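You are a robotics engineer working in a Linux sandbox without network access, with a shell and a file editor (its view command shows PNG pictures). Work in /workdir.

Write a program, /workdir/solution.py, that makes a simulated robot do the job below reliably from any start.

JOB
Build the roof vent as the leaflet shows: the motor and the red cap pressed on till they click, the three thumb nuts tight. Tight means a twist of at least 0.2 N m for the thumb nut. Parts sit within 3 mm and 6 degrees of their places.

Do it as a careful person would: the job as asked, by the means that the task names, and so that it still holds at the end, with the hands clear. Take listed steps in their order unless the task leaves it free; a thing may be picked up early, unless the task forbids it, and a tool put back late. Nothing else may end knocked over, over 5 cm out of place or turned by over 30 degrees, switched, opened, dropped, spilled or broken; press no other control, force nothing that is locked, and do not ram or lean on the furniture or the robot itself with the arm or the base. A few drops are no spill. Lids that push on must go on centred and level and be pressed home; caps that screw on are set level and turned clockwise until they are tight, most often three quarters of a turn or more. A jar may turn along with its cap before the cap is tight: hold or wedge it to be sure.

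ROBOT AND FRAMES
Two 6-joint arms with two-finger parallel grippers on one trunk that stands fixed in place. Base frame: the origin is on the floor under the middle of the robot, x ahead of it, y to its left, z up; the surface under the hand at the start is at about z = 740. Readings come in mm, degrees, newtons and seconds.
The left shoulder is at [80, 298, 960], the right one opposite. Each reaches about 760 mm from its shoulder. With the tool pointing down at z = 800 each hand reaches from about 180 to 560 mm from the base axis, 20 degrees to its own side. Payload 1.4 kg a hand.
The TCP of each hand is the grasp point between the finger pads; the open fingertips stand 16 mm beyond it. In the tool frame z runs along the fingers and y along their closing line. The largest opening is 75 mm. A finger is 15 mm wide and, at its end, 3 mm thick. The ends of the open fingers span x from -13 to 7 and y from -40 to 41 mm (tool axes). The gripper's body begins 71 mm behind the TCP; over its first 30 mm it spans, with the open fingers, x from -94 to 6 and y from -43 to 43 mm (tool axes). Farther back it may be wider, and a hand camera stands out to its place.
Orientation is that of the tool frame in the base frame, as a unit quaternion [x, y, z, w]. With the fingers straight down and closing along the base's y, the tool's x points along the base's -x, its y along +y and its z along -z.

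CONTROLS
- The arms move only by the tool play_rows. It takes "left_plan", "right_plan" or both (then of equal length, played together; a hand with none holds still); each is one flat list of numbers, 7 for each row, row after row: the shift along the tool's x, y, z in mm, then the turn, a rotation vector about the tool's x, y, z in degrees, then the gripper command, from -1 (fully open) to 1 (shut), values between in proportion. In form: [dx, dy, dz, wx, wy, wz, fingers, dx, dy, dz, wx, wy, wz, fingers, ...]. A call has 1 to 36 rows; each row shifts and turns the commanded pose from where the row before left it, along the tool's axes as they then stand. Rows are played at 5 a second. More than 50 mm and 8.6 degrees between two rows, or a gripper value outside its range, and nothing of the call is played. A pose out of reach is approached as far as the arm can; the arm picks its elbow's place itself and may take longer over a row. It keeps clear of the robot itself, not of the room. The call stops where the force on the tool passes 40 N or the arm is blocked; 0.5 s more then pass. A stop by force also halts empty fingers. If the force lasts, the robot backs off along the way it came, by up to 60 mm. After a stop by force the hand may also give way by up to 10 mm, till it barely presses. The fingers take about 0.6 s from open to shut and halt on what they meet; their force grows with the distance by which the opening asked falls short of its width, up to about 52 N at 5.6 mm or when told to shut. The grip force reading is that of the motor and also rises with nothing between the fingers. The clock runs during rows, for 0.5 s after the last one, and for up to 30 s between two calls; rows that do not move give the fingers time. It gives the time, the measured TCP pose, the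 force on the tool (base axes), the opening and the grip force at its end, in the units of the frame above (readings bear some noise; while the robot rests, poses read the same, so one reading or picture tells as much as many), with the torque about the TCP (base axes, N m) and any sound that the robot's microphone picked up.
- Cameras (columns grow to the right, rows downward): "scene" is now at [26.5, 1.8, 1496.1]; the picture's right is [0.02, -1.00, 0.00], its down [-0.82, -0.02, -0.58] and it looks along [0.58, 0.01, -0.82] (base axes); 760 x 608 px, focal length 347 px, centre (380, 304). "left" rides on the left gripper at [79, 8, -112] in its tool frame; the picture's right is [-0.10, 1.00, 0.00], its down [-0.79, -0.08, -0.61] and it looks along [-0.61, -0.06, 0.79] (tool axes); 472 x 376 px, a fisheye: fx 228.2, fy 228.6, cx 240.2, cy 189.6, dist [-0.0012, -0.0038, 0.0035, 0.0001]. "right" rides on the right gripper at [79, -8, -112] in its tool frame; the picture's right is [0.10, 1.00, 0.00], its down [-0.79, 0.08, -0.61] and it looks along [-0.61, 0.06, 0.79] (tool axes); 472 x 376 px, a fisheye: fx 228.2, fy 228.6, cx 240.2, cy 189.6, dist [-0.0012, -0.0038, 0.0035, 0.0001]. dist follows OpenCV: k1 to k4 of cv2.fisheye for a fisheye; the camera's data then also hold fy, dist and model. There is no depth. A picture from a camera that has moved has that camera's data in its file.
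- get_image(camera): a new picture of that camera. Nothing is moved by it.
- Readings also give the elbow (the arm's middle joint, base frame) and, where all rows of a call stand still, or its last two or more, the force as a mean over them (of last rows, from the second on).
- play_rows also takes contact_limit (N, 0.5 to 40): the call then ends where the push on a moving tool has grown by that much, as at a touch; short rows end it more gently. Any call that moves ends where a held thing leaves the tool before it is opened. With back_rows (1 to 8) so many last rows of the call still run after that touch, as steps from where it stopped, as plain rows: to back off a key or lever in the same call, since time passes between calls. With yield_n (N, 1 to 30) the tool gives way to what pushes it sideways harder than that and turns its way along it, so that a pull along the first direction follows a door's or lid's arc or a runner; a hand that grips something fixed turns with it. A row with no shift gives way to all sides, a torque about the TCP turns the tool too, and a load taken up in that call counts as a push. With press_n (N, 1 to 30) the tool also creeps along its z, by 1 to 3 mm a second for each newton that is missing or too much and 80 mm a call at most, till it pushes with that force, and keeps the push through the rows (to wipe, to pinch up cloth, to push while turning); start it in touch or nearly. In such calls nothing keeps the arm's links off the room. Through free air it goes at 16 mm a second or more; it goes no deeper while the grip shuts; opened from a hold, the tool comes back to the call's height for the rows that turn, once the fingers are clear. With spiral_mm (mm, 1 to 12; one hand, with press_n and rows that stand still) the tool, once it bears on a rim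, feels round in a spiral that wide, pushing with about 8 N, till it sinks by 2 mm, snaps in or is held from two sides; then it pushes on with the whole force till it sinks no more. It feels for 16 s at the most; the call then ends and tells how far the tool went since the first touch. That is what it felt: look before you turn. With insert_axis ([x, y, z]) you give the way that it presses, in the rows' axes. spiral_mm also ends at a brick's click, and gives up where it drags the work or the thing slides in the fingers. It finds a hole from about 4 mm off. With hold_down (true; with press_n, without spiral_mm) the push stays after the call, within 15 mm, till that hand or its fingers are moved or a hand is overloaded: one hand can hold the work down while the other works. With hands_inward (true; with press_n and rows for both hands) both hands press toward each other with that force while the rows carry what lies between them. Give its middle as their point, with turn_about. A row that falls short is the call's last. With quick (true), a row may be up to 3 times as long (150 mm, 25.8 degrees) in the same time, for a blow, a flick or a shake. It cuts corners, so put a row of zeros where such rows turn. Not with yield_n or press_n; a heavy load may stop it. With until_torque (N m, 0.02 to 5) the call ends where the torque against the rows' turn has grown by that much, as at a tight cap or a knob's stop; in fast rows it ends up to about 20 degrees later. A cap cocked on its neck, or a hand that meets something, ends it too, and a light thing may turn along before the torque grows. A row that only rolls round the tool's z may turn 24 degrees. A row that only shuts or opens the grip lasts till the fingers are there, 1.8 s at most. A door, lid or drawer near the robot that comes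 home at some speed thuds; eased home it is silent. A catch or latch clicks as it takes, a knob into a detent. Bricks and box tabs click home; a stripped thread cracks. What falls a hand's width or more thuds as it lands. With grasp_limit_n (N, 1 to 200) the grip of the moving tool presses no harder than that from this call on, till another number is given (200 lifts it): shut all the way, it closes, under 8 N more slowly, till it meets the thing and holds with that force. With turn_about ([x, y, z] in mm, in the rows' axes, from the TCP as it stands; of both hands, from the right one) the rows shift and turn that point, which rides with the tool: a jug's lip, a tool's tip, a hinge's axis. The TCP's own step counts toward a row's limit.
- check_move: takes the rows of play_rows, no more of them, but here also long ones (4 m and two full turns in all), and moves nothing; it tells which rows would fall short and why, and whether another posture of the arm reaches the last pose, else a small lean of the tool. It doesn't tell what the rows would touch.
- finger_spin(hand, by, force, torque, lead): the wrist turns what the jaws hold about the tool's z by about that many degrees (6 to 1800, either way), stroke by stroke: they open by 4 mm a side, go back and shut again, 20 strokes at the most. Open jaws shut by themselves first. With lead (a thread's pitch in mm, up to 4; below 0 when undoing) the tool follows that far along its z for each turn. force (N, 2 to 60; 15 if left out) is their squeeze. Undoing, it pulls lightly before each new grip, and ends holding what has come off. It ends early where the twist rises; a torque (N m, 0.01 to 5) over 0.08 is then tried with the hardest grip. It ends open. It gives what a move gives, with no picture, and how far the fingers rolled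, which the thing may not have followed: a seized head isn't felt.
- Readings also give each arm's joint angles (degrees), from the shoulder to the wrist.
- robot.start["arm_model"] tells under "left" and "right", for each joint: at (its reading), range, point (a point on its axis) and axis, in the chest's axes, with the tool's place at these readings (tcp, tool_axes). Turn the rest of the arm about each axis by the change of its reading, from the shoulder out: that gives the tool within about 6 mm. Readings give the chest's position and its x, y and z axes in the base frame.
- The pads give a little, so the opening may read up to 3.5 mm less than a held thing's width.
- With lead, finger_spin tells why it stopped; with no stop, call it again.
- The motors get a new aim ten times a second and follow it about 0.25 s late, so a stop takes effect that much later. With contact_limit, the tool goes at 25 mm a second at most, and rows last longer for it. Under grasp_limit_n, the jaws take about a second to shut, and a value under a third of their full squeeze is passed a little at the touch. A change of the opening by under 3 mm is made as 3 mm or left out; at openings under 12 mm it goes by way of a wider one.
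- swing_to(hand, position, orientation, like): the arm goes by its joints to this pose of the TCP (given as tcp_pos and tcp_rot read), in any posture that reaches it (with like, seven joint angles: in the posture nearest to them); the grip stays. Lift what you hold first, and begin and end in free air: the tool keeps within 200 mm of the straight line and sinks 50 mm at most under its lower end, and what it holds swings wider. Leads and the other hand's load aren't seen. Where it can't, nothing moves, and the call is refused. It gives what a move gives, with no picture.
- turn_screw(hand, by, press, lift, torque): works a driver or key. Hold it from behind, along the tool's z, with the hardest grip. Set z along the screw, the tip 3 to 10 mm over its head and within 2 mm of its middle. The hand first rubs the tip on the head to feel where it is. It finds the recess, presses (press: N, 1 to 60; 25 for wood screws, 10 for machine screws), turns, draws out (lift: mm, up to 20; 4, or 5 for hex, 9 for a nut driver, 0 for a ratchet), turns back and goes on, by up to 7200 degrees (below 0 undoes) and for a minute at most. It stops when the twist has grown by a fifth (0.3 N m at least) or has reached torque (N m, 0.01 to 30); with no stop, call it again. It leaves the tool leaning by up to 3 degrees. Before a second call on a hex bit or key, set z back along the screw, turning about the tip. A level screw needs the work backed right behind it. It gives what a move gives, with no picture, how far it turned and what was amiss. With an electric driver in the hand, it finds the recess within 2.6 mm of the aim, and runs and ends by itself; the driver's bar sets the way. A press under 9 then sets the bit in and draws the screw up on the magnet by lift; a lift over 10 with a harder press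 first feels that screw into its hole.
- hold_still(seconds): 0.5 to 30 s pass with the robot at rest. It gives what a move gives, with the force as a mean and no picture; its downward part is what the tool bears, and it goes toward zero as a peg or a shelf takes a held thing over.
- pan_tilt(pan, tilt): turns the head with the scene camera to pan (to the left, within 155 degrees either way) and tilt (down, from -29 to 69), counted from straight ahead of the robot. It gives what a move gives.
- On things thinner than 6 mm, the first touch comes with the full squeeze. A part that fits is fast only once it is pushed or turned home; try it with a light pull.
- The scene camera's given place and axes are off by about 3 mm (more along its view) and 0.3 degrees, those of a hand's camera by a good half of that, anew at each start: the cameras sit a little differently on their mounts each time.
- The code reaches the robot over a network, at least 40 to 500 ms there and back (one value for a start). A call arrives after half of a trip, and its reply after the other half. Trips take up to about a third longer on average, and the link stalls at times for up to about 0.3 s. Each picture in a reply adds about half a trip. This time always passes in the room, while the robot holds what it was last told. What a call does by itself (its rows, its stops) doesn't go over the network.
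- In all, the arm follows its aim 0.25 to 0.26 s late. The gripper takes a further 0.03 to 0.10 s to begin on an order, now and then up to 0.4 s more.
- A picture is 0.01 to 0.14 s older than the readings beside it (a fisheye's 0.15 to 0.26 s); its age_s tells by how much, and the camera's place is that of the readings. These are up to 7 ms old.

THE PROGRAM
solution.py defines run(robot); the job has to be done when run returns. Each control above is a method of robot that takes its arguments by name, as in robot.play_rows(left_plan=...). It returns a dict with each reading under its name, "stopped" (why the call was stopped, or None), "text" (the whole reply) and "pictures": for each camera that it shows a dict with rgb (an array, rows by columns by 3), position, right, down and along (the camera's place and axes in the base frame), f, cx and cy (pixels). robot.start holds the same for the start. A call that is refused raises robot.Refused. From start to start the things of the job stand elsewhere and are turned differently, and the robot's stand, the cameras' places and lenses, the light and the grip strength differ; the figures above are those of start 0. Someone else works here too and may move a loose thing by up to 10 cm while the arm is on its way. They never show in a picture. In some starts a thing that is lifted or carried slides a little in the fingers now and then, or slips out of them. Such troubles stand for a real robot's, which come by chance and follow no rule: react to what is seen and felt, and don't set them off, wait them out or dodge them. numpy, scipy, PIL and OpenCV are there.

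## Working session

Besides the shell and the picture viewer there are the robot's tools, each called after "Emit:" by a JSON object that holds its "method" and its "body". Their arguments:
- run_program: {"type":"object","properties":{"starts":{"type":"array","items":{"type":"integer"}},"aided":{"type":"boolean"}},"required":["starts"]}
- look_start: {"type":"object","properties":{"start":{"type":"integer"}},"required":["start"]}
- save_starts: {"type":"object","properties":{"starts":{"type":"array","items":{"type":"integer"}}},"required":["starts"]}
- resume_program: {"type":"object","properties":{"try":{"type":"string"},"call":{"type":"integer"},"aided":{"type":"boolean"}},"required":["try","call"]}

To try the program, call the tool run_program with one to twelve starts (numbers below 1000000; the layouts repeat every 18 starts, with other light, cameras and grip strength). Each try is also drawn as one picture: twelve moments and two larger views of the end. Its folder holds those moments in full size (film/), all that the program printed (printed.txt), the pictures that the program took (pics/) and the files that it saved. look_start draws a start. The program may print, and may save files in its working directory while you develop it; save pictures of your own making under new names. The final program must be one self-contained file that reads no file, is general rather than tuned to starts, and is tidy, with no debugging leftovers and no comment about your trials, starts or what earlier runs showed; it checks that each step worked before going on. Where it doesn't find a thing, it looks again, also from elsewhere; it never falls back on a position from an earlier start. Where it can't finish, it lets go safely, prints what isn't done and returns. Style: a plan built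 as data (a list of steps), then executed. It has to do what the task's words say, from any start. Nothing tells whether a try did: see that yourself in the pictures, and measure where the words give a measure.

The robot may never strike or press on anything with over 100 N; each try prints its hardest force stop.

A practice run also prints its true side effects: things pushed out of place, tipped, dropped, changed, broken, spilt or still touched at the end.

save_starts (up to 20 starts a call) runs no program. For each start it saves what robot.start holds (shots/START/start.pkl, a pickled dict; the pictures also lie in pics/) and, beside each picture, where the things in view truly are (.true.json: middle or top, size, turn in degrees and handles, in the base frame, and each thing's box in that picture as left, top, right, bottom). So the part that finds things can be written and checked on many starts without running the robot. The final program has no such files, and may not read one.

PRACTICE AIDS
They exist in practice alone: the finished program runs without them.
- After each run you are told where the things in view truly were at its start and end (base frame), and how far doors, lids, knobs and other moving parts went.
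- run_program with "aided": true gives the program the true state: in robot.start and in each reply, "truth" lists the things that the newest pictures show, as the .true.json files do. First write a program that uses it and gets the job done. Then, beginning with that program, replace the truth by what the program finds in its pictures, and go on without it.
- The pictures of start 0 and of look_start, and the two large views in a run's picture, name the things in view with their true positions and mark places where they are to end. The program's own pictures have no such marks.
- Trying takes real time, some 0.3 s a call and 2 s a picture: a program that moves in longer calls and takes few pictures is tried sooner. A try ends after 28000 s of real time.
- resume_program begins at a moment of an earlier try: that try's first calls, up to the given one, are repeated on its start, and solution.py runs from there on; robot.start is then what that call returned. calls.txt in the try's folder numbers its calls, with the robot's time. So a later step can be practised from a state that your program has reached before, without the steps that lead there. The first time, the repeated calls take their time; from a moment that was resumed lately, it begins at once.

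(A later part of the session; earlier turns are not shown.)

```bash
cd /workdir && cat src/g_skills.py
```

```text
# ---------------------------------------------------------------- handling the parts

IN_HAND = (1.5, .8, 1.5, 1.5, 3, 1.5)
PITCH = 1.0
TIGHT = .22     # N m


@dataclass
class Grip:
    """How a hand stands to an upright part: its heading and lean, and to which side the part's axis lies."""
    az: float
    lean: float
    side: int = 1

    def pose(self, kind, foot):
        offset = kind.grip * UP - kind.ahead * flat(self.az) - self.side * kind.aside * flat(self.az + 90)
        return foot + offset, leaning(self.az, self.lean)


def upright(axis):
    """The least turn that sets this axis upright."""
    return rot(unit(np.cross(axis, UP)) * np.degrees(np.arccos(np.clip(axis[2], -1, 1))))


def facing(R):
    """The heading of a tool with these axes."""
    return heading(R[:, 1]) - 90


class Fitter(Bench):
    """Picks parts up, brings them to their seats and makes them fast."""

    def __init__(self, robot):
        super().__init__(robot)
        self.source = None      # where the held part was taken from, and at which heading of the hand
        self.goal = None        # the grip with which it goes to its seat

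    def place(self, step, height):
        return self.vent.world([*step.axis[:2], height])

    def offset(self, step):
        """How far the step's part is beside its axis, and the height of its foot."""
        foot = self.vent.local(self.parts[step.part].pose()[0])
        return norm(foot[:2] - step.axis[:2]), foot[2]

    def height(self, step):
        return self.offset(step)[1]

    def entered(self, step):
        aside, height = self.offset(step)
        return aside < 3.5 and height < step.mouth - step.entry

    def holder(self):
        return next((arm for arm in self.arms if arm.held is not None), None)

    # ---- choosing grips

    def merit(self, arm, part, foot, grip, rise, gap):
        """How well a grip suits a part whose foot is at this place, and up to rise above it."""
        p, R = grip.pose(part.kind, foot)
        qs = [arm.solve(p + height * UP, R) for height in (0, rise)]
        room = min(map(arm.chain.room, qs))
        if room < 3:
            return -99
        clear = self.clearance(p, R, gap, [part])
        return min(room, 12) + 3 * min(clear, 4) + .5 * min(clear, 14) - .06 * abs(qs[0][4] - 90)

    def choose_stroke(self, arm, step):
        """The grips between which the hand can turn a nut farthest."""
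        nut, foot, runs = self.parts[step.part], self.place(step, step.seat), []
        natural = heading(foot - arm.chain.points[0])
        for lean in (36, 40, 44, 48, 50, 52):
            def free(grip):
                p, R = grip.pose(NUT, foot)
                return min(arm.room(p, R), arm.room(p + 6 * UP, R)) > 3 and self.clearance(p, R, 40, [nut]) > 1.5
            grips = [Grip(natural + turn, lean) for turn in range(48, -49, -3)]
            runs += [list(run) for fits, run in itertools.groupby(grips, free) if fits]
        run = max(runs, key=lambda run: len(run) - .1 * abs(run[0].lean - 45), default=[])
        if len(run) < 5:
            raise Trouble('the hand has no room to turn the nut')
        return run[0], run[-1]

    def choose_grips(self, arm, step):
        """The grips at the part's place and at its seat, which share one lean."""
        part, seat, options = self.parts[step.part], self.place(step, step.seat), []
        kind, natural = part.kind, heading(seat - arm.chain.points[0])
        rate = lambda grip: (self.merit(arm, part, seat, grip, step.mouth - step.seat + 15, kind.width + 12), grip)
        first, last = self.choose_stroke(arm, step) if kind is NUT else (None, None)
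        for lean, side in itertools.product([first.lean] if first else range(22, 65, 3), (1, -1) if kind.aside else (1,)):
            grips = [Grip(heading(part.pose()[0] - arm.chain.points[0]) + turn, lean, side) for turn in range(-48, 49, 12)]
            picks = [(self.merit(arm, part, part.pose()[0], grip, 40, kind.width + 22), grip) for grip in grips]
            if kind is DOME:
                turn = heading(self.vent.R[:, 0]) - heading(part.pose()[1][:, 0])
                pairs = [(pick, rate(Grip(natural + wrap(pick[1].az + turn - natural, kind.period), lean))) for pick in picks]
            elif kind is NUT:
                pairs = itertools.product(picks, [(20, Grip(min(first.az - 16, last.az + 56), lean))])
            else:
                pairs = itertools.product(picks, [rate(Grip(natural + turn, lean, side)) for turn in range(-48, 49, 12)])
            options += [(min(a[0], b[0]) + .3 * max(a[0], b[0]) - .12 * abs(lean - 35), a[1], b[1]) for a, b in pairs]
        score, at_place, at_seat = max(options, key=lambda option: option[0])
        if score < -20:
            raise Trouble(f'no grip reaches both the {kind.name} and its seat')
        return at_place, at_seat

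    def hand_for(self, step):
        """The arm on whose side the part is."""
        return self.left if self.vent.local(self.parts[step.part].pose()[0])[1] > -100 else self.right

    # ---- picking up and letting go

    def fetch(self, step):
        arm, part = self.hand_for(step), self.parts[step.part]
        kind = part.kind
        grip, self.goal = self.choose_grips(arm, step)
        p, R = grip.pose(kind, part.pose()[0])
        self.travel(arm, *arm.pose(self.aloft(arm, p - 25 * flat(grip.az), R)), 75)
        self.spot(arm, part, 40, .55)
        grip, self.goal = self.choose_grips(arm, step)
        for back, height, opening in ((10, 30, 75), (0, 3, kind.width + 26)):
            p, R = grip.pose(kind, part.pose()[0])
            arm.go(p + height * UP - back * flat(grip.az), R, 25 if back else 15, opening=opening)
            self.spot(arm, part, 12, .3)
        arm.trim(*grip.pose(kind, part.pose()[0]), tolerance=1.5)
        arm.jaws(0, kind.squeeze, 7)
        if not kind.pinched(arm.gap):
            arm.jaws(kind.width + 26)
            raise Lost(f'the jaws missed the {kind.name}')
        self.source = part.pose()[0], part.parent, grip.az
        part.attach(arm.hand)
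        arm.held = part
        if not kind.aside:
            part.p[1] = 0       # the jaws centre it
        arm.lift(25)
        return arm

    def release(self, arm, parent):
        part, arm.held = arm.held, None
        part.attach(parent)
        arm.jaws(part.kind.width + 12)
        if part.kind is not NUT:
            arm.lift(35)

    def put_back(self, arm):
        """Sets the held part down where it was taken from."""
        foot, parent, az = self.source
        self.travel(arm, *self.bringing(arm, foot + 12 * UP, wrap(az - facing(arm.hand.R))))
        arm.trim(*self.bringing(arm, foot + 10 * UP), arm.held.pose()[0])
        arm.lift(-12, touch=True)
        self.release(arm, parent)

    # ---- bringing a part to its seat

    def watch(self, arm, step):
        """Brings the other hand's camera to look from the side at the spot where a hand will set its part."""
        watcher, az, target, options = self.other(arm), facing(arm.hand.R), self.place(step, step.mouth + 10), []
        poses = [self.bringing(arm, self.place(step, height)) for height in (step.seat, step.mouth, step.mouth + 25)]
        offsets = [(stud - target) * [1, 1, 0] for stud in self.vent.world(STUDS)]
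        best_turn = 60 if arm.held.kind is NUT else 90
        for turn, lean, distance in itertools.product(range(48, 137, 8), (35, 45), range(130, 260, 15)):
            way = flat(az + turn * arm.side)
            p, R = target - distance * way + 75 * UP, leaning(az + turn * arm.side, lean)
            room = watcher.room(p, R)
            if room > 3:
                open_view = min([28] + [abs(np.cross(way, d)[2]) for d in offsets if d @ way < -20])
                options.append((min(room, 10) - .12 * abs(turn - best_turn) + .3 * open_view - .1 * distance + .1 * lean, p, R))
        for _, p, R in sorted(options, key=lambda option: -option[0]):
            if all(self.apart(pose, (p, R)) > ELBOW_ROOM for pose in poses) and self.clearance(p, R, 75) > 15:
                with contextlib.suppress(Trouble):
                    route = self.route(watcher, p, R)
                    if not self.crowded(watcher, route):
                        break
        else:
            raise Trouble('the other hand finds no place to look from')
        watcher.move(route, opening=75)

    def bringing(self, arm, foot, spin=0):
        """The hand's pose that has the held part upright with its foot at this place, turned by spin."""
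        p, R = arm.held.pose()
        turn = rot_z(spin) @ upright(R[:, 2])
        return foot + turn @ (arm.hand.p - p), turn @ arm.hand.R

    def sight(self, arm, touching=False):
        """Measures the held part against the vent with both hands' cameras.

        It may have slid in the fingers; and where it touches, the hand is higher than it reads.
        """
        part, (p, R) = arm.held, arm.hand.pose()
        views, guesses = [arm.picture(), self.other(arm).picture()], [{}]
        if touching:
            guesses += [{arm.hand: (p + give * UP, R)} for give in (3, 6)]
        else:
            slides = grid((12, 2), 0, (12, 2), 0, (15, 5), 0)
            sizes = norm(slides * [1, 1, 1, .4, .4, .4], axis=1)
            moves = np.hstack([slides[:, :3] @ R.T, slides[:, 3:] @ R.T])
            scores = sum(sweep(view, [part], self.scene(), p, moves, 1.5, 5) for view in views) - .005 * sizes
            if scores.max() > scores[sizes < 3].max() + .05:
                slide = slides[scores.argmax()]
                guesses.append({part: (rot(slide[3:]) @ part.p + slide[:3], rot(slide[3:]) @ part.R)})
        return self.measure(views, {part: IN_HAND}, guesses, arm if touching else None).share[part] > .3 * part.kind.clarity

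    def present(self, arm, step):
        """Carries the held part to just over its place, with the other hand looking on."""
        over = self.place(step, max(step.mouth + 18, 72))
        self.travel(arm, *self.bringing(arm, over, wrap(self.goal.az - facing(arm.hand.R))))
        self.watch(arm, step)
        if not self.sight(arm):
            raise Trouble(f'the {arm.held.kind.name} does not show in the fingers')

    def align(self, arm, foot, tolerance=1.2):
        """Sets the held part upright with its foot at this place, looking again after each correction."""
        part = arm.held
        for _ in range(4):
            keyed = part.kind is DOME
            spin = wrap(heading(self.vent.R[:, 0]) - heading(part.pose()[1][:, 0]), part.kind.period) if keyed else 0
            p, R = self.bringing(arm, foot, spin)
            if norm(p - arm.hand.p) > 12 or norm(rotvec(R @ arm.hand.R.T)) > 5:
                arm.go(p + 3 * UP, R)
            arm.trim(p, R, part.pose()[0], tolerance, (1, 1, .4, .6, .6, 1.3 if keyed else .2))
            before = part.pose()[0]
            self.sight(arm)
            if norm((part.pose()[0] - before)[:2]) < tolerance and norm((part.pose()[0] - foot)[:2]) < 1.5 * tolerance:
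                break

    def enter(self, arm, step):
        """Gets the held part's foot past the mouth of its place; if it will not go in, tries a little to each side."""
        for ahead, aside in ((0, 0), (0, 0), (2, 0), (-2, 0), (0, 2), (0, -2)):
            shift = rot_z(facing(arm.hand.R)) @ [ahead, aside, 0]
            self.align(arm, self.place(step, step.mouth + 3) - 3 * arm.drift() + shift)
            arm.dip(self.height(step) - step.mouth + 3)
            arm.wiggle()
            if self.sight(arm, touching=True) and self.entered(step):
                return
            arm.lift(step.mouth + 7 - self.height(step), touch=True)
        raise Trouble(f'the {arm.held.kind.name} does not go in')

    def lower(self, arm, step):
        arm.lift(step.seat - 2 - self.height(step), touch=True)
        if self.height(step) > step.seat + 4:
            arm.wiggle(4)

    # ---- the ways of making a part fast

    def slide(self, arm, step):
        """Takes the part as far down as the fingers have room; it slides the rest of the way by itself."""
        arm.lift(step.seat + 7 - self.height(step), touch=True)

    def rest(self, arm, step):
        self.lower(arm, step)
        arm.push(4)

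    def snap(self, arm, step):
        arm.clicked = False
        self.lower(arm, step)
        for force in (12, 17, 22):
            if not arm.clicked:
                arm.push(force)
        if not arm.clicked:
            arm.play([arm.q] * 3, touch=True, press_n=28, insert_axis=(-UP @ arm.hand.R).tolist())
        if not arm.clicked:
            raise Trouble(f'the {arm.held.kind.name} does not click')

    def thread(self, arm, step):
        foot, (p, R) = arm.held.pose()[0], arm.hand.pose()
        angle = wrap(self.choose_stroke(arm, step)[1].az - facing(R))
        turns = [rot_z(share * angle) for share in np.linspace(0, 1, 16)[1:]]
        qs = arm.course(arm.path((foot + turn @ (p - foot), turn @ R) for turn in turns), 20)
        arm.play(arm.chase(qs, 3), touch=True)

    def inspect(self, arm, step):
        """Looks with both hands' cameras whether the part is on its axis, and how high."""
        part, views = self.parts[step.part], [arm.picture(), self.other(arm).picture()]
        height = step.mouth - 2.5 if step.fastening == 'thread' else step.seat + .5
        part.p, part.R = np.array([*step.axis[:2], height]), upright(part.R[:, 2]) @ part.R
        span = (step.mouth - step.seat) / 2
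        moves = grid(0, 0, (span + 3, 1.5), 0, 0, (part.kind.period / 2 * (part.kind is WHEEL), 4)) + (step.seat + span - height) * np.eye(6)[2]
        best = moves[sum(sweep(view, [part], self.scene(), part.pose()[0], moves, 1.3, 5) for view in views).argmax()]
        fit = self.measure(views, {part: (1, 1, 1.5, 1.5, 1.5, 2)}, [{}, {part: (part.p + best[:3], rot(best[3:]) @ part.R)}])
        if fit.share[part] < .4 * part.kind.clarity or self.offset(step)[0] > 4:
            raise Lost(f'the {part.kind.name} does not show at its seat')
        if step.fastening != 'thread' and self.height(step) > step.seat + 3.5:
            raise Trouble(f'the {part.kind.name} is not home')

    def install(self, step):
        arm = self.holder() or self.fetch(step)
        if not self.entered(step):
            self.present(arm, step)
            self.enter(arm, step)
        getattr(self, step.fastening)(arm, step)
        self.release(arm, self.vent)
        self.inspect(arm, step)

    # ---- screwing a nut down

    def round_nut(self, arm, nut, start, end, lean):
        """Joint angles that take the hand round the nut from one heading to another, a row each."""
        n = int(abs(end - start) / 7.5) + 1
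        shares = np.r_[0, (np.arange(n) + .5) / n, 1]
        return np.array(arm.path(Grip(start + (end - start) * share, lean).pose(NUT, nut.pose()[0]) for share in shares))

    def swing_round(self, arm, nut, grip):
        """Takes the open hand round the nut to a grip, and measures the nut's height from there unless the knob hides it."""
        qs = self.round_nut(arm, nut, facing(arm.hand.R), grip.az, grip.lean)
        arm.play([arm.q, *arm.chase(qs), qs[-1]], [NUT.width + 12] * (len(qs) + 3))
        fit = self.measure([arm.picture()], {nut: (0, 0, .7, 0, 0, 0)})
        if fit.count[nut] > 15 and fit.share[nut] < .2:
            raise Lost('the nut does not show on its stud')

    def screw_down(self, step):
        """Turns the nut, stroke by stroke, till it is down and twice in a row stops the hand with the twist asked for."""
        nut, arm = self.parts[step.part], self.hand_for(step)
        first, last = self.choose_stroke(arm, step)
        self.park(self.other(arm))
        if norm(arm.hand.p - nut.pose()[0]) > 30:
            self.travel(arm, *last.pose(NUT, nut.pose()[0]), NUT.width + 12)
        nut.p, nut.R = np.array([*step.axis[:2], nut.p[2]]), EYE3
        drop, due, stops = PITCH * (first.az - last.az) / 360, nut.p[2], 0
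        while stops < 2:
            if due < step.seat - 4:
                raise Trouble('the nut does not come tight')
            self.swing_round(arm, nut, first)
            arm.trim(*first.pose(NUT, nut.pose()[0]), tolerance=3, weights=(.8, .8, 1, .3, .3, .1), tries=3)
            forth = arm.chase(self.round_nut(arm, nut, first.az, last.az, first.lean), 1)
            shut = NUT.width - 5.2 - 1.5 * (due < step.seat - 1.5)
            stopped = arm.play([arm.q, *forth], [shut] * (len(forth) + 1), touch=True, until_torque=TIGHT)
            stops = stops + 1 if 'torque' in (stopped or '') and nut.p[2] < step.seat + 2 else 0
            due, nut.p[2] = due - drop, max(nut.p[2] - drop, step.seat)
        self.swing_round(arm, nut, Grip(last.az + 12, last.lean))
        if nut.p[2] > step.seat + 1.5:
            raise Trouble('the nut binds before it is down')
        arm.lift(25)

    # ---- whole steps

    def recover(self, step, trouble):
        """Gets ready for another go at a step."""
        arm = self.holder()
        if arm is None:
            for arm in self.arms:
                if arm.opening < 60 and arm.gap < 60:
                    arm.jaws(min(arm.gap + 16, 75))
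            if isinstance(trouble, Lost):
                self.search(self.parts[step.part])

    def carry_out(self, step):
        """Does a step; after a mishap it sets things right and tries again, a few times."""
        part, mishap = self.parts[step.part], None
        for _ in range(4):
            try:
                if mishap:
                    print(f'{step.part}: {mishap}; trying again')
                    self.recover(step, mishap)
                if not (step.fastening == 'thread' and part.parent is self.vent and self.entered(step)):
                    self.install(step)
                if step.fastening == 'thread':
                    self.screw_down(step)
                return
            except (Trouble, self.robot.Refused) as trouble:
                mishap = trouble
        raise mishap

    def withdraw(self):
        """Sets down what is still held, and takes the hands away."""
        for arm in sorted(self.arms, key=lambda arm: arm.held is not None):
            with contextlib.suppress(Trouble, self.robot.Refused):
                if arm.held is not None:
                    self.put_back(arm)
            with contextlib.suppress(Trouble, self.robot.Refused):
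                if arm.held is None:
                    arm.jaws(max(arm.opening, min(arm.gap + 12, 75)))
                    self.park(arm)
```

```bash
cd /workdir && cat src/e_arm.py src/f_bench.py
```

```text
# ---------------------------------------------------------------- arms

class Arm:
    """One arm: its readings, its calibration, its hand and camera, and its moves.

    Joint angles q are always as read; poses are the true ones, as far as the calibration knows.
    """
    # Spread of the calibration's terms: joint offsets, sag, gearing, slack, then shifts of shoulder and tool.
    SLACK = np.array([.12, .1, .12, .15, .25, .25])
    SPREAD = np.r_[.4, [1.7] * 5, 1, 1, 1, [.15] * 6, SLACK, 7, 7, 7, 1, 1, 1]
    STIFFNESS = np.radians([80, 80, 80, 10, 10, 10]) * 1000   # N mm per degree
    FRICTION = np.array([[.5, .44, 1.15, 1.5, .9, .92], [.62, .44, 1.3, 1.8, 1.12, 1.02]])   # degrees, forward and back
    DRAG = np.array([0, 0, 0, .44, .44, .44])   # rows by which the wrist trails the arm
    PULSE_START = np.array([1.2, 1.55, 1.5, 1.25, 1.45, 1.3])
    PULSE_GAIN = np.array([.45, .85, .8, .55, .5, .5])
    PULSE_NOISE = np.array([.07, .12, .14, .12, .08, .08])

    def __init__(self, robot, name, pair):
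        self.robot, self.name, self.pair, self.side = robot, name, pair, 1 if name == 'left' else -1
        self.chain = Chain(self.side)
        self.terms, self.covariance = np.zeros(len(self.SPREAD)), np.diag(self.SPREAD ** 2)
        self.extra_lead, self.extra_kick = np.zeros((2, 6)), np.zeros((2, 6))
        self.hand = Node(PALM)
        self.fingers = [Node(shape, parent=self.hand) for shape in FINGERS.values()]
        self.q, self.opening, self.held, self.adrift, self.clicked = None, 75.0, None, False, False
        self.read(robot.start)
        self.aim = p, R = self.chain.fk(self.q)
        picture = robot.start['pictures'][name]
        self.camera = Camera(None, (picture['position'] - p) @ R, R.T @ axes_of(picture), self.hand)

    # ---- readings and calibration

    def read(self, reply):
        self.readings = {key: reply[f'{self.name}_{key}'] for key in ('tcp_pos', 'tcp_rot', 'joint angles', 'finger_gap')}
        get = lambda key: np.array(self.readings[key], float)
        q = np.delete(get('joint angles'), 2)
        p, R = self.chain.fk(q)
        miss = np.r_[get('tcp_pos') - p, rotvec(Rotation.from_quat(get('tcp_rot')).as_matrix() @ R.T)]
        J = self.chain.jacobian(q)
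        q = q + np.linalg.solve(J.T @ J + 3 * np.eye(6), J.T @ miss)
        if self.q is not None:
            keep = np.ones(len(self.terms))
            keep[15:21] = np.exp(-abs(q - self.q) / 4 - .02)
            self.terms = self.terms * keep
            self.covariance = self.covariance * np.outer(keep, keep) + np.diag((1 - keep ** 2) * self.SPREAD ** 2)
        self.q, self.gap = q, float(get('finger_gap'))
        self.hand.put(*self.pose(q))
        for finger, side in zip(self.fingers, FINGERS):
            finger.p = np.array([0, side * self.gap / 2, 0])

    def joint_errors(self, q):
        """What each of the calibration's joint terms adds to each joint's angle."""
        p, R = self.chain.fk(q)
        load = self.chain.jacobian(q, p - 110 * R[:, 2])[2] / [1, 7.5, 4.5, 1.5, 1, 1]
        return np.hstack([np.eye(6), np.diag(load)[:, 1:4], np.diag(q - [20, 40, 75, 40, 90, 0]) / 30, np.eye(6)])

    def pose(self, q):
        p, R = self.chain.fk(q + self.joint_errors(q) @ self.terms[:21])
        return p + self.terms[21:24] + R @ self.terms[24:], R

    def solve(self, p, R):
        """Joint angles for a pose, or None."""
        q = true = self.chain.ik(p - self.terms[21:24] - R @ self.terms[24:], R)
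        for _ in range(0 if true is None else 2):
            q = true - self.joint_errors(q) @ self.terms[:21]
        return q

    def room(self, p, R):
        return self.chain.room(self.solve(p, R))

    def sensitivity(self):
        errors = self.joint_errors(self.q)
        shifts = np.vstack([np.hstack([EYE3, self.hand.R]), np.zeros((3, 6))])
        return np.hstack([self.chain.jacobian(self.q + errors @ self.terms[:21]) @ errors, shifts])

    def doubt(self):
        """The ways in which the hand's pose may be off."""
        H = self.sensitivity()
        return np.linalg.cholesky(H @ self.covariance @ H.T)

    def learn(self, spread):
        """Updates the calibration (a Kalman filter) so that it gives the pose to which the hand was just fitted."""
        H = self.sensitivity()
        before = H @ self.covariance @ H.T
        gain = self.covariance @ H.T @ np.linalg.inv(before)
        self.covariance = self.covariance + gain @ (spread - before) @ gain.T
        for _ in range(3):
            p, R = self.pose(self.q)
            self.terms = self.terms + gain @ np.r_[self.hand.p - p, rotvec(self.hand.R @ R.T)]

    def picture(self):
        return View(self.robot.get_image(camera=self.name)['pictures'][self.name], self.camera)

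    # ---- moves

    def strain(self, q, force):
        """How far the joints' commands must lie beyond them for the tool to push with this force."""
        return np.degrees(force @ self.chain.jacobian(q)[:3]) / self.STIFFNESS

    def lead(self, q, way):
        """How far the commands must run ahead of the joints, against friction, to move them this way."""
        p, R = self.chain.fk(q)
        friction = self.FRICTION + self.extra_lead
        friction[:, 1] -= self.chain.jacobian(q, p - 110 * R[:, 2])[2, 1] * np.array([.143, .235])
        return np.clip(way, -1, 1) * np.where(way > 0, *friction)

    def play(self, commands, openings=None, touch=False, **options):
        """Commands these joint angles (and finger gaps), one row each, or more where a row would be too long.

        Tells why the rows were stopped, if they were; unless a touch is expected, that is trouble.
        """
        if self.adrift:
            self.settle()
        rows, limit, stopped = [], 3 if options.get('quick') else 1, None
        load = 0 if self.held is None else self.held.kind.weight
        for q, opening in zip(commands, [self.opening] * len(commands) if openings is None else openings):
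            (p0, R0), (p1, R1) = self.aim, self.chain.fk(q + self.strain(q, load * UP))
            turn = rotvec(R0.T @ R1)
            n = int(max(norm(p1 - p0) / 48, norm(turn) / 8.4) / limit) + 1
            rows += [[*(p1 - p0) @ R0 @ rot(turn * k / n) / n, *turn / n, 1 - opening / 37.5] for k in range(n)]
            self.aim, self.opening = (p1, R1), opening
        while rows and not stopped:
            self.adrift = True
            reply = self.robot.play_rows(**{f'{self.name}_plan': np.ravel(rows[:36]).tolist()}, **options)
            stopped, rows = reply['stopped'] or ('out of reach' if 'out of reach' in reply['text'] else None), rows[36:]
            self.adrift, self.clicked = bool(stopped), self.clicked or 'snap' in (reply.get('heard') or '')
            for arm in self.pair:
                arm.read(reply)
        if self.held is not None and self.gap < max(self.held.kind.width - 8, .6):
            part, self.held = self.held, None
            part.attach(None)
            raise Lost(f'the {part.kind.name} slipped out of the fingers')
        if stopped and not touch:
            raise Trouble(f'the {self.name} arm was stopped ({stopped})')
        return stopped

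    def settle(self):
        """Makes the present pose the commanded one, after rows that were stopped or fell short."""
        self.aim = self.chain.fk(self.q)
        with contextlib.suppress(self.robot.Refused):
            self.read(self.robot.swing_to(hand=self.name, position=self.readings['tcp_pos'],
                                          orientation=self.readings['tcp_rot'], like=self.readings['joint angles']))
            self.adrift = False

    def course(self, waypoints, step):
        """Joint angles along the waypoints, at most step apart at the TCP, slowing down toward the end."""
        qs = np.array([self.q, *waypoints])
        lengths = [max(norm(move[:3]), 6 * norm(move[3:]), 4 * abs(b - a).max(), 1e-6)
                   for a, b in zip(qs, qs[1:]) for move in [self.chain.jacobian((a + b) / 2) @ (b - a)]]
        marks, left = np.r_[0, np.cumsum(lengths)], [0.0]
        while left[-1] < marks[-1]:
            left.append(left[-1] + min(step, 5 + .6 * left[-1], 10 + .5 * max(marks[-1] - left[-1], 0)))
        at = marks[-1] * (1 - np.array(left[::-1]) / left[-1])
        return np.stack([np.interp(at, marks, column) for column in qs.T], 1)

    def chase(self, qs, press=0):
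        """Commands that take the joints from the first of these angles through the others, a row each."""
        steps = np.diff(qs, axis=0)
        way = np.sign(steps) * (np.ptp(qs, axis=0) > .25)
        speeds = (np.vstack([0 * steps[:1], steps]) + np.vstack([steps, 0 * steps[:1]])) / 2
        return [q + self.lead(q, w) + self.DRAG * speed + self.strain(q, -press * UP)
                for q, w, speed in zip(qs, [.8 * way[0], *way], speeds)] + [qs[-1] + self.lead(qs[-1], way[-1])]

    def move(self, waypoints, step=40, opening=None, touch=False):
        """Goes through joint waypoints, and learns from where it ends how far the commands must lead."""
        qs = self.course(waypoints, step)
        way, commands = np.sign(qs[-1] - qs[-2]), self.chase(qs) + [qs[-1]]
        self.play(commands, None if opening is None else [opening] * len(commands), touch)
        if not touch:
            short = (qs[-1] - self.q) * way
            telling = (abs(qs[-1] - qs[max(len(qs) - 5, 0)]) > 1.5) & (abs(short) < 1.2)
            self.extra_lead[(way < 0).astype(int), range(6)] += .2 * short * telling
            self.extra_lead = self.extra_lead.clip(-.4 * self.FRICTION.max(0) - .2, .8)

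    def path(self, poses):
        qs = [self.solve(p, R) for p, R in poses]
        if min(map(self.chain.room, qs)) < -1:
            raise Trouble(f'the {self.name} arm cannot reach there')
        return qs

    def line(self, p, R, start=None):
        """Joint waypoints along the straight line to a pose."""
        p0, R0 = start or self.hand.pose()
        turn = rotvec(R @ R0.T)
        n = int(max(norm(p - p0) / 20, norm(turn) / 6)) + 1
        return self.path((p0 + (p - p0) * k / n, rot(turn * k / n) @ R0) for k in range(1, n + 1))

    def go(self, p, R, step=15, **options):
        self.move(self.line(p, R), step, **options)

    def lift(self, height, touch=False):
        self.go(self.hand.p + height * UP, self.hand.R, 9, touch=touch)

    def pulse(self, change):
        """Jogs the joints by about so much: a short kick past their friction, then back to rest."""
        q, back = self.q, (change < 0).astype(int)
        kick = self.PULSE_START * self.lead(q, np.sign(change)) + np.sign(change) * self.extra_kick[back, range(6)] + change / self.PULSE_GAIN
        self.play([q + kick, q + change], quick=True)
        short = (q + change - self.q) * np.sign(change)
        self.extra_kick[back, range(6)] += .6 * np.clip(short, -.5, .5) + .12 * (short > .8 * abs(change))
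        self.extra_kick = self.extra_kick.clip(-.8, 1.2)

    def trim(self, p, R, at=None, tolerance=1.0, weights=(1, 1, .6, .6, .6, .3), tries=8):
        """Jogs the hand to a pose, judged at a point that rides with it; tells whether it got within the tolerance."""
        at, weights = self.hand.local(self.hand.p if at is None else at), np.array(weights)
        for left in range(tries, -1, -1):
            point = self.hand.world(at)
            miss = weights * np.r_[p + R @ at - point, rotvec(R @ self.hand.R.T)]
            if norm(miss) < tolerance or not left:
                return norm(miss) < tolerance
            J = weights[:, None] * self.chain.jacobian(self.q, self.chain.fk(self.q)[0] + point - self.hand.p)
            plans = []
            for used in np.array(list(itertools.product((0, 1), repeat=6))[1:]):
                change = np.linalg.solve((J * used).T @ (J * used) + .3 * np.eye(6), (J * used).T @ miss)
                noise = norm(J * used * (self.PULSE_NOISE + .15 * abs(change)))
                plans.append((np.hypot(norm(miss - J @ change), noise), change))
            change = min(plans, key=lambda plan: plan[0])[1]
            self.pulse(change / max(1, abs(change).max() / 1.5))

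    def dip(self, depth):
        """Lowers the hand (or lifts it) by the shoulder alone, which keeps the other joints where they are."""
        change = np.eye(6)[1] * depth / -self.chain.jacobian(self.q)[2, 1]
        lead = self.q + self.lead(self.q, np.sign(change))
        self.play([lead + k * change for k in (0, .25, .5, .75, 1, 1)] + [self.q + change], touch=True)

    def drift(self):
        """How far the hand moves to the side for each millimetre of a dip."""
        way = self.chain.jacobian(self.q)[:3, 1]
        return way / -way[2] + UP

    def push(self, force):
        """Presses straight down with about this force, and eases off."""
        strain = self.strain(self.q, -force * UP)
        strain[3:] = strain[3:].clip(-5, 5)
        strain += self.lead(self.q, np.eye(6)[1])
        self.play([self.q + k * strain for k in (.3, .55, .8, 1, 1, 1, .5, 0)], touch=True)

    def wiggle(self, force=3):
        """Presses down lightly while a growing push to the side goes round, so that a held part finds its hole."""
        lead = self.q + self.lead(self.q, np.eye(6)[1])
        pushes = [(1.5 + k / 8.5) * flat(60 * k) - force * min(1, (k + 1) / 4) * UP for k in range(18)]
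        self.play([lead + self.strain(self.q, push) for push in (0 * UP, *pushes, -force * UP, -force * UP)], touch=True)

    def jaws(self, opening, squeeze=200, rows=3):
        """Opens or shuts the fingers, with the arm at ease."""
        self.play([self.q] * rows, [opening] * rows, touch=True, grasp_limit_n=squeeze)

# ---------------------------------------------------------------- what is known of the bench

LOOSE = (4, 4, 0, 0, 0, 3)
STANDING = (.7, .7, .3, .5, .5, 0)
GIVE = (1, 1, 2.5, .5, .5, .5)
WHOLE_TABLE = grid((160, 160), (480, 160), 0) + [590, 0, TABLE]
ELBOW_ROOM = 75
OPEN_HAND = cKDTree(hand_points(75))


class Bench:
    """The things on the table and the two arms: finds, measures and gets about."""

    def __init__(self, robot):
        self.robot = robot
        self.arms = []
        self.arms += [Arm(robot, name, self.arms) for name in ('left', 'right')]
        self.left, self.right = self.arms
        self.vent, self.board = Node(VENT.shape, kind=VENT), Node(BOARD.shape, kind=BOARD)
        self.parts = {name: Node(kind.shape, at, parent=self.board, kind=kind) for name, (kind, at) in ON_BOARD.items()}
        self.parts |= {name: Node(kind.shape, kind=kind) for name, kind in ON_TABLE.items()}
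        self.head = Camera()

    def things(self):
        return [self.vent, self.board, *self.parts.values()]

    def loose(self):
        """The things that stand on the table by themselves."""
        return [thing for thing in self.things()[1:] if thing.parent is None]

    def scene(self):
        return self.things() + [node for arm in self.arms for node in (arm.hand, *arm.fingers)]

    def riders(self, thing):
        return [other for other in self.things() if other.rides_on(thing)]

    def other(self, arm):
        return self.right if arm is self.left else self.left

    # ---- getting about

    def clearance(self, p, R, gap, ignore=()):
        """How far a hand at this pose keeps from the table and from the things."""
        X = hand_points(gap) @ R.T + p
        near = [thing for thing in self.things() if thing not in ignore and norm((thing.pose()[0] - p)[:2]) < thing.kind.radius + 220]
        return min([X[:, 2].min() - TABLE] + [thing.shape.distance(thing.local(X)) for thing in near])

    def aloft(self, arm, p, R):
        """Joint angles for a pose raised till the hand and its load pass over everything; it leans more if it must."""
        load = [] if arm.held is None else [arm.held.shape.vertices @ arm.held.R.T + arm.held.p]
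        X = np.vstack([hand_points(75), *load])
        cruise = max(thing.pose()[0][2] + thing.kind.height for thing in self.riders(self.vent)) + 28
        for extra in range(0, 40, 3):
            turned = R @ rot([0, -extra, 0])
            q = arm.solve(np.r_[p[:2], max(p[2], cruise - (X @ turned[2]).min())], turned)
            if arm.chain.room(q) > 3:
                return q
        raise Trouble(f'the {arm.name} arm cannot reach there')

    def route(self, arm, p, R):
        """Joint waypoints up, across and down to a pose; the arm swings where it is least stretched."""
        if norm((p - arm.hand.p)[:2]) < 25 and norm(rotvec(R @ arm.hand.R.T)) < 12:
            return arm.line(p, R)
        up, over = self.aloft(arm, *arm.hand.pose()), self.aloft(arm, p, R)
        shares = [.2, *[.7] * 5] if over[2] > up[2] else [.8, *[.3] * 5]
        return arm.line(*arm.pose(up)) + [up + shares * (over - up), over] + arm.line(p, R, arm.pose(over))

    def crowded(self, arm, route):
        """Whether this route takes the hand too near the other one."""
        gaps = [self.apart(arm.pose(q), self.other(arm).hand.pose()) for q in arm.course(route, 30)]
        return min(gaps) < min(gaps[0] - 5, ELBOW_ROOM - 10)

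    def travel(self, arm, p, R, opening=None):
        """Takes a hand to a pose; the other hand, if idle and in the way, is parked first."""
        route, other = self.route(arm, p, R), self.other(arm)
        if other.held is None and norm(p - self.berth(arm)) > 1 and self.crowded(arm, route):
            self.park(other)
        arm.move(route, opening=opening)

    @staticmethod
    def apart(one, other):
        """How far apart two hands at these poses are, up to 100 mm."""
        X = (hand_points(75) @ one[1].T + one[0] - other[0]) @ other[1]
        return min(OPEN_HAND.query(X, distance_upper_bound=100)[0].min(), 100)

    @staticmethod
    def berth(arm):
        return np.array([240, 450 * arm.side, 1000])

    def park(self, arm):
        if norm(self.berth(arm) - arm.hand.p) > 30:
            self.travel(arm, self.berth(arm), leaning(20 * arm.side, 0))

    # ---- finding things

    def lookouts(self):
        """Views of the whole table: from the head, with the arms out of the way, and then from each hand."""
        for arm in self.arms:
            self.park(arm)
        for pan, tilt in ((5, 52), (20, 44)):
            self.robot.pan_tilt(pan=pan, tilt=tilt)
            picture = self.robot.get_image(camera='scene')['pictures']['scene']
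            self.head.put(picture['position'], axes_of(picture))
            yield View(picture, self.head)
        for arm in self.arms:
            self.travel(arm, np.array([520, 240 * arm.side, 1000]), leaning(0, 20), 75)
            yield arm.picture()
            self.park(arm)

    def footing(self, thing, X):
        """The height at which a thing would stand at each of these places, and whether it is free to stand there."""
        free = abs(self.vent.local(X)[:, :2]).max(1) > (0 if thing is self.vent else 110)
        if thing.kind is None or thing.kind.radius > 40:
            return X[:, 2], free
        for other in self.things():
            if other.kind is thing.kind and other is not thing:
                free &= norm((X - other.pose()[0])[:, :2], axis=1) > 2 * thing.kind.radius
        return TABLE + BOARD.height * (abs(self.board.local(X)[:, :2]) < [103, 52]).all(1), free

    def rank(self, view, thing, starts, reach, step, blur):
        """Tries the thing round each start (place, yaw); gives the best (score, place, yaw) of each, best first."""
        bodies, shifts, hits = self.riders(thing) or [thing], grid((reach, step), (reach, step), 0, 0, 0, 0), []
        scene = bodies + [finger for arm in self.arms if view.node is arm.camera for finger in arm.fingers]
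        for p, yaw in starts:
            thing.p, thing.R = p, rot_z(yaw)
            level, free = self.footing(thing, p + shifts[:, :3])
            shifts[:, 2] = level - p[2]
            scores = np.where(free, sweep(view, bodies, scene, p, shifts, blur, 2 * blur), -1)
            hits.append((scores.max(), p + shifts[scores.argmax(), :3], yaw))
        return sorted(hits, key=lambda hit: -hit[0])

    def locate(self, view, thing, centres):
        """Sets the thing to its likeliest place within 80 mm of the centres, and tells how well that is borne out.

        The board looks much like the table, so it is found by way of a nut that stands on it.
        """
        period = thing.kind.period or 1
        if thing is self.board:
            spots = [nut.p for nut in self.riders(thing) if nut.kind is NUT]
            seeds = self.rank(view, Node(NUT.shape), [(centre + BOARD.height * UP, 0) for centre in centres], 80, 5, 1.5)[:2]
            starts = [(p - rot_z(yaw) @ spot, yaw) for _, p, _ in seeds for spot in spots for yaw in range(0, 360, 8)]
            starts.append((np.r_[thing.p[:2], TABLE], heading(thing.R[:, 0])))
        else:
            yaws, coarse = (-16, 0, 16) if 1 < period < 60 else (0,), (8, 2.5) if thing.kind.radius > 40 else (4, 1.2)
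            seeds = self.rank(view, thing, itertools.product(centres, yaws), 80, *coarse)[:3]
            starts = [(p, yaw) for _, p, _ in seeds for yaw in np.arange(-(period // 2), period / 2, 4)]
        best = self.rank(view, thing, starts, 8, 2.5, 1.5)[:3]
        score, thing.p, yaw = self.rank(view, thing, [(p, yaw + turn) for _, p, yaw in best for turn in (-4, -2, 0, 2, 4)], 6, 1.5, 1)[0]
        thing.R = rot_z(yaw)
        Fit([view], self.riders(thing), self.riders(thing), {thing: LOOSE}, (2, 1.5))
        if thing is self.vent:
            view.balance(thing.world(ring(88, FLANGE)))
        return score

    def find(self, things, *areas):
        """Finds these things in these areas or anywhere on the table, from one lookout after another."""
        for view in self.lookouts():
            for centres in (*areas, WHOLE_TABLE):
                things = [thing for thing in things if self.locate(view, thing, centres) < .5 * thing.kind.clarity]
                if not things:
                    return
        raise Lost(f'the {things[0].kind.name} is nowhere to be seen')

    def search(self, part):
        """Finds a lost part again: on the board, which may have been moved, or by itself."""
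        around = lambda thing: box((-70, 70), (-70, 70), (TABLE,)) + thing.pose()[0] * [1, 1, 0]
        place = part.p if part.parent is self.board else None
        if place is not None:
            self.find([self.board], around(self.board))
        part.attach(None)
        self.find([part], around(part))
        if place is not None and norm((self.board.local(part.p) - place)[:2]) < 10:
            part.parent, part.p, part.R = self.board, place, EYE3

    # ---- measuring with the hand cameras

    def measure(self, views, free, guesses=({},), touching=None, reaches=(6, 4, 2.5, 1.5, 1.5)):
        """Fits the hands that took these views, and the free things, to them and to the vent.

        A guess gives nodes the poses to start from; a later guess counts only if it fits clearly
        better than the first. What a touching hand shows is not learnt: the arm gives under load.
        """
        arms = [arm for arm in self.arms if any(view.node is arm.camera for view in views)]
        bodies = [thing for thing in self.things() if any(thing.rides_on(node) for node in (self.vent, *free))]
        origins = {arm.hand: arm.pose(arm.q) for arm in arms if arm is not touching}
        free = free | {arm.hand: np.hstack([arm.doubt(), np.diag(GIVE)]) if arm is touching else arm.doubt() for arm in arms}
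        first, fits = {node: (node.p, node.R) for node in free}, []
        for guess in guesses:
            for node, pose in (first | guess).items():
                node.p, node.R = pose
            fits.append(Fit(views, bodies, self.scene(), free, reaches, origins))
        fit = max(fits, key=lambda fit: fit.merit + 4 * (fit is fits[0]))
        for node, pose in fit.poses.items():
            node.p, node.R = pose
        for arm in arms:
            if arm is not touching:
                arm.learn(fit.spread[arm.hand])
        return fit

    def calibrate(self, arm):
        """Learns where the camera sits on the hand, and where the hand truly is, from views of the vent."""
        for k, (az, lean, back, height) in enumerate(((-30, 35, 70, 190), (-60, 50, 110, 165), (-5, 45, 60, 165))):
            az *= arm.side
            self.travel(arm, self.vent.p - back * flat(az) + height * UP, leaning(az, lean))
            view = arm.picture()
            if k == 0:
                Fit([view], arm.fingers, [arm.hand, *arm.fingers], {arm.camera: (2, 2, 2, .15, .15, .15)}, (8, 6, 4, 3, 2, 1.5))
                for blur, reach, step in ((3.5, 8, 1), (2, 1.5, .5)):
                    eye, axes = arm.camera.pose()
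                    guesses = grid(0, 0, 0, (reach, step), (reach, step), (min(reach, 6), 2 * step))
                    guesses[:, 3:] = guesses[:, 3:] @ axes.T
                    turn = rot(-guesses[sweep(view, self.things(), self.scene(), eye, guesses, blur, 9).argmax(), 3:])
                    arm.hand.put(eye + turn @ (arm.hand.p - eye), turn @ arm.hand.R)
            if self.measure([view], {}, reaches=(8, 6, 4, 3, 2, 1.5, 1.5)).share[self.vent] < .5:
                raise Trouble(f'the {arm.name} camera does not find the vent')
            if k == 0:
                view.balance(self.vent.world(ring(88, FLANGE)))

    def prepare(self):
        self.find([self.vent, *self.loose()])
        self.calibrate(self.right)
        self.park(self.right)
        self.calibrate(self.left)

    def spot(self, arm, part, reach, least):
        """Measures a part that stands under the hand, within reach of its place; it is lost if too little of it shows."""
        view, thing = arm.picture(), self.board if part.parent is self.board else part
        free, guesses = {part: STANDING}, [{}]
        if thing.parent is None:
            pose, yaw = thing.pose(), heading(thing.R[:, 0])
            _, p, _ = self.rank(view, thing, [(thing.p, yaw)], reach, 2.5, 2)[0]
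            turns = grid((thing.kind.period % 360 / 2, 2))[:, 0] if thing is not self.board else range(-6, 7, 2)
            _, p, yaw = self.rank(view, thing, [(p, yaw + turn) for turn in turns], 3, 1.5, 1.2)[0]
            thing.p, thing.R = pose
            free[thing], guesses = LOOSE, [{}, {thing: (p, rot_z(yaw))}]
        if self.measure([view], free, guesses).share[part] < least * part.kind.clarity:
            raise Lost(f'the {part.kind.name} is not where it was')
```

```bash
cd /workdir && cat dev/hook.py dev/full.py dev/lg.sh
```

```text
import pickle,time,os,traceback
np.set_printoptions(precision=2,suppress=True,linewidth=170)
_dbg=open('debug.txt','w');_S={'n':0,'m':0,'t':0,'B':None}
def dbg(*a): print(f"[{_S['n']}]",*a,file=_dbg,flush=True)
class Spy:
    def __init__(s,r): s.r=r;s.start=r.start;s.Refused=r.Refused;s.log=[];changes(r.start.get('truth') or [])
    def __getattr__(s,name):
        def f(**k):
            try: r=getattr(s.r,name)(**k)
            except s.Refused as e: dbg('REFUSED',name,e);raise
            _S['n']+=1;_S['last']=r if 'left_tcp_pos' in r else _S.get('last');changes(r.get('truth') or []);_S['truth']=r.get('truth') or _S.get('truth');_S['t']=r.get('t',_S['t']);s.last=r
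            s.log.append((_S['n'],name,k,{a:b for a,b in r.items() if a not in('pictures','text')}))
            ex=[l for l in r['text'].split('\n') if 'reach' in l or not l.startswith(('t:','left','right','chest','head','stops so'))] if name!='get_image' else []
            if (r['stopped'] or ex) and 'torque grew' not in str(r['stopped']): dbg('!!',name,r['stopped'],[e for e in ex if e!=r['stopped']])
            return r
        return f
def nodes_of(B): return B.scene()+[a.camera for a in B.arms]+[B.head]
def state(B):
    N=nodes_of(B);ix=lambda n:None if n is None else N.index(n)
    return dict(n=_S['n'],nodes=[(n.p,n.R,ix(n.parent)) for n in N],arms=[{k:(ix(v) if k=='held' else v) for k,v in a.__dict__.items() if k not in('robot','pair','chain','hand','fingers','camera')} for a in B.arms],
      extra={k:v for k,v in B.__dict__.items() if isinstance(v,(int,float,str,np.ndarray,set))},whites=[c.white for c in N[-3:]],goal=B.goal and B.goal.__dict__,source=B.source and (B.source[0],ix(B.source[1]),*B.source[2:]))
def setstate(B,S):
    N=nodes_of(B)
    for n,(p,R,k) in zip(N,S['nodes']): n.p,n.R,n.parent=p,R,None if k is None else N[k]
    for a,d in zip(B.arms,S['arms']):
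        a.__dict__.update(d);a.held=None if d['held'] is None else N[d['held']]
    for c,w in zip(N[-3:],S.get('whites',())): c.white=w
    B.__dict__.update(S['extra']);B.goal=S.get('goal') and Grip(**S['goal']);so=S.get('source');B.source=so and (so[0],None if so[1] is None else N[so[1]],*so[2:])
def snap(B,name,**more):
    pickle.dump({**state(B),'more':more},open(f'snap_{name}.pkl','wb'));dbg('SNAP',name,'t',_S['t'])
def restore(cls,robot,run,name):
    S=pickle.load(open(f'/workdir/runs/{run}/snap_{name}.pkl','rb'))
    real=robot.start;robot.start=pickle.load(open('/workdir/shots/0/start.pkl','rb'));B=cls(robot);robot.start=real
    setstate(B,S);_S['n']=S['n'];_S['B']=B;return B,S['more']
def nm(B,n): return next((k for k,v in B.parts.items() if v is n),n.kind.name if n.kind else '?')
def wrap_(cls,name):
    def d(f):
        o=getattr(cls,name);setattr(cls,name,lambda s,*a,**k:f(o,s,*a,**k))
    return d
@wrap_(Bench,'measure')
def _(o,B,views,free,*a,**k):
    b4=[(x.hand.p.copy(),x.hand.R) for x in B.arms];f4={n:(n.p.copy(),n.R) for n in (free or {})};st=state(B)
    f=o(B,views,free,*a,**k);_S['m']+=1
    dbg(f"M{_S['m']}",*[f"{x.name[0]}{(x.hand.p-p).round(1)}{rotvec(x.hand.R@R.T).round(1)}" for x,(p,R) in zip(B.arms,b4) if any(v.node is x.camera for v in views)],
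        *[f"{nm(B,n)}{(n.p-p).round(1)}{rotvec(n.R@R.T).round(1)} {f.share.get(n,0):.2f}/{f.count.get(n,0)}" for n,(p,R) in f4.items()],f'vent {f.share[B.vent]:.2f}/{f.count[B.vent]}',f'g{len(a[0])}' if a else '')
    cv2.imwrite(f"m{_S['m']:03d}.jpg",np.hstack([overlay(v,B.things(),B.scene())[200:,110:830] for v in views])[...,::-1],[1,88])
    N=nodes_of(B);pickle.dump(dict(before=st,after=state(B),views=[(N.index(v.node),v.image.clip(0,255).astype(np.uint8),v.f,v.centre,v.dist) for v in views],free={N.index(n):s for n,s in (free or {}).items()}),open(f"m{_S['m']:03d}.pkl",'wb'))
    return f
def F(A): return np.round(_S['last'].get(A.name+'_contact_force',[0])).astype(int)
@wrap_(Arm,'move')
def _(o,A,w,*a,**k):
    q0=A.q;r=o(A,w,*a,**k);dbg('  move',A.name[0],'to',A.pose(w[-1])[0].round(0),'err',(A.hand.p-A.pose(w[-1])[0]).round(1),'eq',(A.q-w[-1]).round(1),'F',F(A),'gap',A.gap);return r
@wrap_(Arm,'pulse')
def _(o,A,c,*a,**k):
    q0=A.q;r=o(A,c,*a,**k);dbg('  pulse',c.round(2),(A.q-q0).round(2));return r
@wrap_(Arm,'trim')
def _(o,A,p,R,at=None,*a,**k):
    l=A.hand.local(A.hand.p if at is None else at);n=_S['n'];r=o(A,p,R,at,*a,**k)
    if _S['n']>n: dbg('  trim',r,_S['n']-n,(A.hand.world(l)-p-R@l).round(1),rotvec(A.hand.R@R.T).round(1))
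    return r
@wrap_(Arm,'jaws')
def _(o,A,*a,**k):
    r=o(A,*a,**k);dbg('jaws',a,'gap',A.gap,'grip',_S['last'][A.name+'_grip_force'],'F',F(A));return r
@wrap_(Arm,'play')
def _(o,A,*a,**k):
    r=o(A,*a,**k)
    if 'until_torque' in k: L=_S['last'];dbg('STROKE',r and r[:20],'gap',A.gap,'grip',L[A.name+'_grip_force'],'T',L[A.name+'_torque'][2],'F',F(A),'z',round(A.hand.p[2]-740,1),'nut',round(_S['B'].parts[_S['step'].part].p[2],1),tru(_S['B'],_S['step']),'t',_S['t'])
    return r
for nme in ('dip','wiggle','push'):
    @wrap_(Arm,nme)
    def _(o,A,*a,nme=nme,**k):
        r=o(A,*a,**k);show(_S['B'],A,nme+str(np.round(a,1)));return r
for nme in ('align','lower','slide','thread','present'):
    @wrap_(Fitter,nme)
    def _(o,B,A,*a,nme=nme,**k):
        r=o(B,A,*a,**k);show(B,A,nme);return r
@wrap_(Fitter,'sight')
def _(o,B,A,**k):
    m=A.held;g=m.p.copy(),m.R;r=o(B,A,**k)
    if norm(m.p-g[0])>3.5: dbg('SLID',(m.p-g[0]).round(1),rotvec(m.R@g[1].T).round(1))
    show(B,A,'sight');return r
@wrap_(Fitter,'inspect')
def _(o,B,A,st):
    try: o(B,A,st)
    finally: dbg('INSPECT',st.part,np.round(B.offset(st),1),'seat',st.seat,tru(B,st))
@wrap_(Fitter,'choose_grips')
def _(o,B,*a,**k):
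    r=o(B,*a,**k);dbg('grips',[(round(g.az),g.lean,g.side) for g in r]);return r
@wrap_(Bench,'locate')
def _(o,B,v,t,c):
    _S['B']=B;s=o(B,v,t,c);dbg('SURVEY',f'{nm(B,t)} {t.p.round()} {round(heading(t.R[:,0]))} {s:.2f}');return s
@wrap_(Fitter,'carry_out')
def _(o,B,st):
    _S['B']=B;_S['step']=st;dbg('STEP',st.part);snap(B,st.part.replace(' ',''));return o(B,st)
@wrap_(Fitter,'recover')
def _(o,B,st,*a):
    dbg('RECOVER',st.part,repr(a[0]),[f.name for f in traceback.extract_tb(a[0].__traceback__) if f.name not in('_','<lambda>')]);snap(B,f"rec{_S['n']}",trouble=(type(a[0]).__name__,str(a[0])),step=st.part);return o(B,st,*a)
def guarded(f):
    def run(robot):
        R=Spy(robot);t=time.time()
        try: f(R)
        except Exception: dbg(traceback.format_exc());print(traceback.format_exc()[-400:])
        dbg('END robot t',_S['t'],'real',round(time.time()-t),'cpu',round(time.process_time()));pickle.dump(R.log,open('calls.pkl','wb'))
    return run
def tru(B,st):
    name=st.part.split()[0];c=B.parts[st.part].pose()[0]
    T=sorted([t for t in _S.get('truth') or [] if name in t['name']],key=lambda t:norm(t['centre'][:2]-c[:2]))
    return 'TRUE '+' '.join(f"{np.array(t['centre'])-[0,0,740]} y{t['yaw']:.0f} t{t['tilt']} f{t['foot_top_z'][0]-740:.0f}" for t in T[:1])
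def show(B,A,t):
    m=A.held
    if m is not None: dbg(t,'foot',(B.vent.local(m.pose()[0])-_S['step'].axis).round(1),'ax',m.pose()[1][:2,2],'F',F(A),'gap',A.gap,tru(B,_S['step']) if t=='sight' else '')
_seen={}
def changes(T):
    for name in {t['name'] for t in T}:
        for t in [t for t in T if t['name']==name]:
            old=_seen.setdefault(name,[]);c=np.array(t['centre'])
            if not any(norm(c-o)<4 for o in old):
                old.append(c);B=_S['B']
                if B and not any(a.held is not None and norm(a.hand.p-c)<90 for a in B.arms) and not (abs(c[:2]-B.vent.p[:2]).max()<95): dbg('SEEN',name,c,'yaw',t['yaw'],'tilt',t['tilt'])
run=guarded(run)
#!/bin/bash
r=${1:-$(ls /workdir/runs | tail -1)}; grep -vE "${2:-^\[[0-9]+\]   }" /workdir/runs/$r/debug.txt | sed -E "s/; the commanded pose is now the measured one//g; s/ +/ /g; s/\[ /[/g; s/ \]/]/g; s/\. / /g; s/\.\]/]/g"
```

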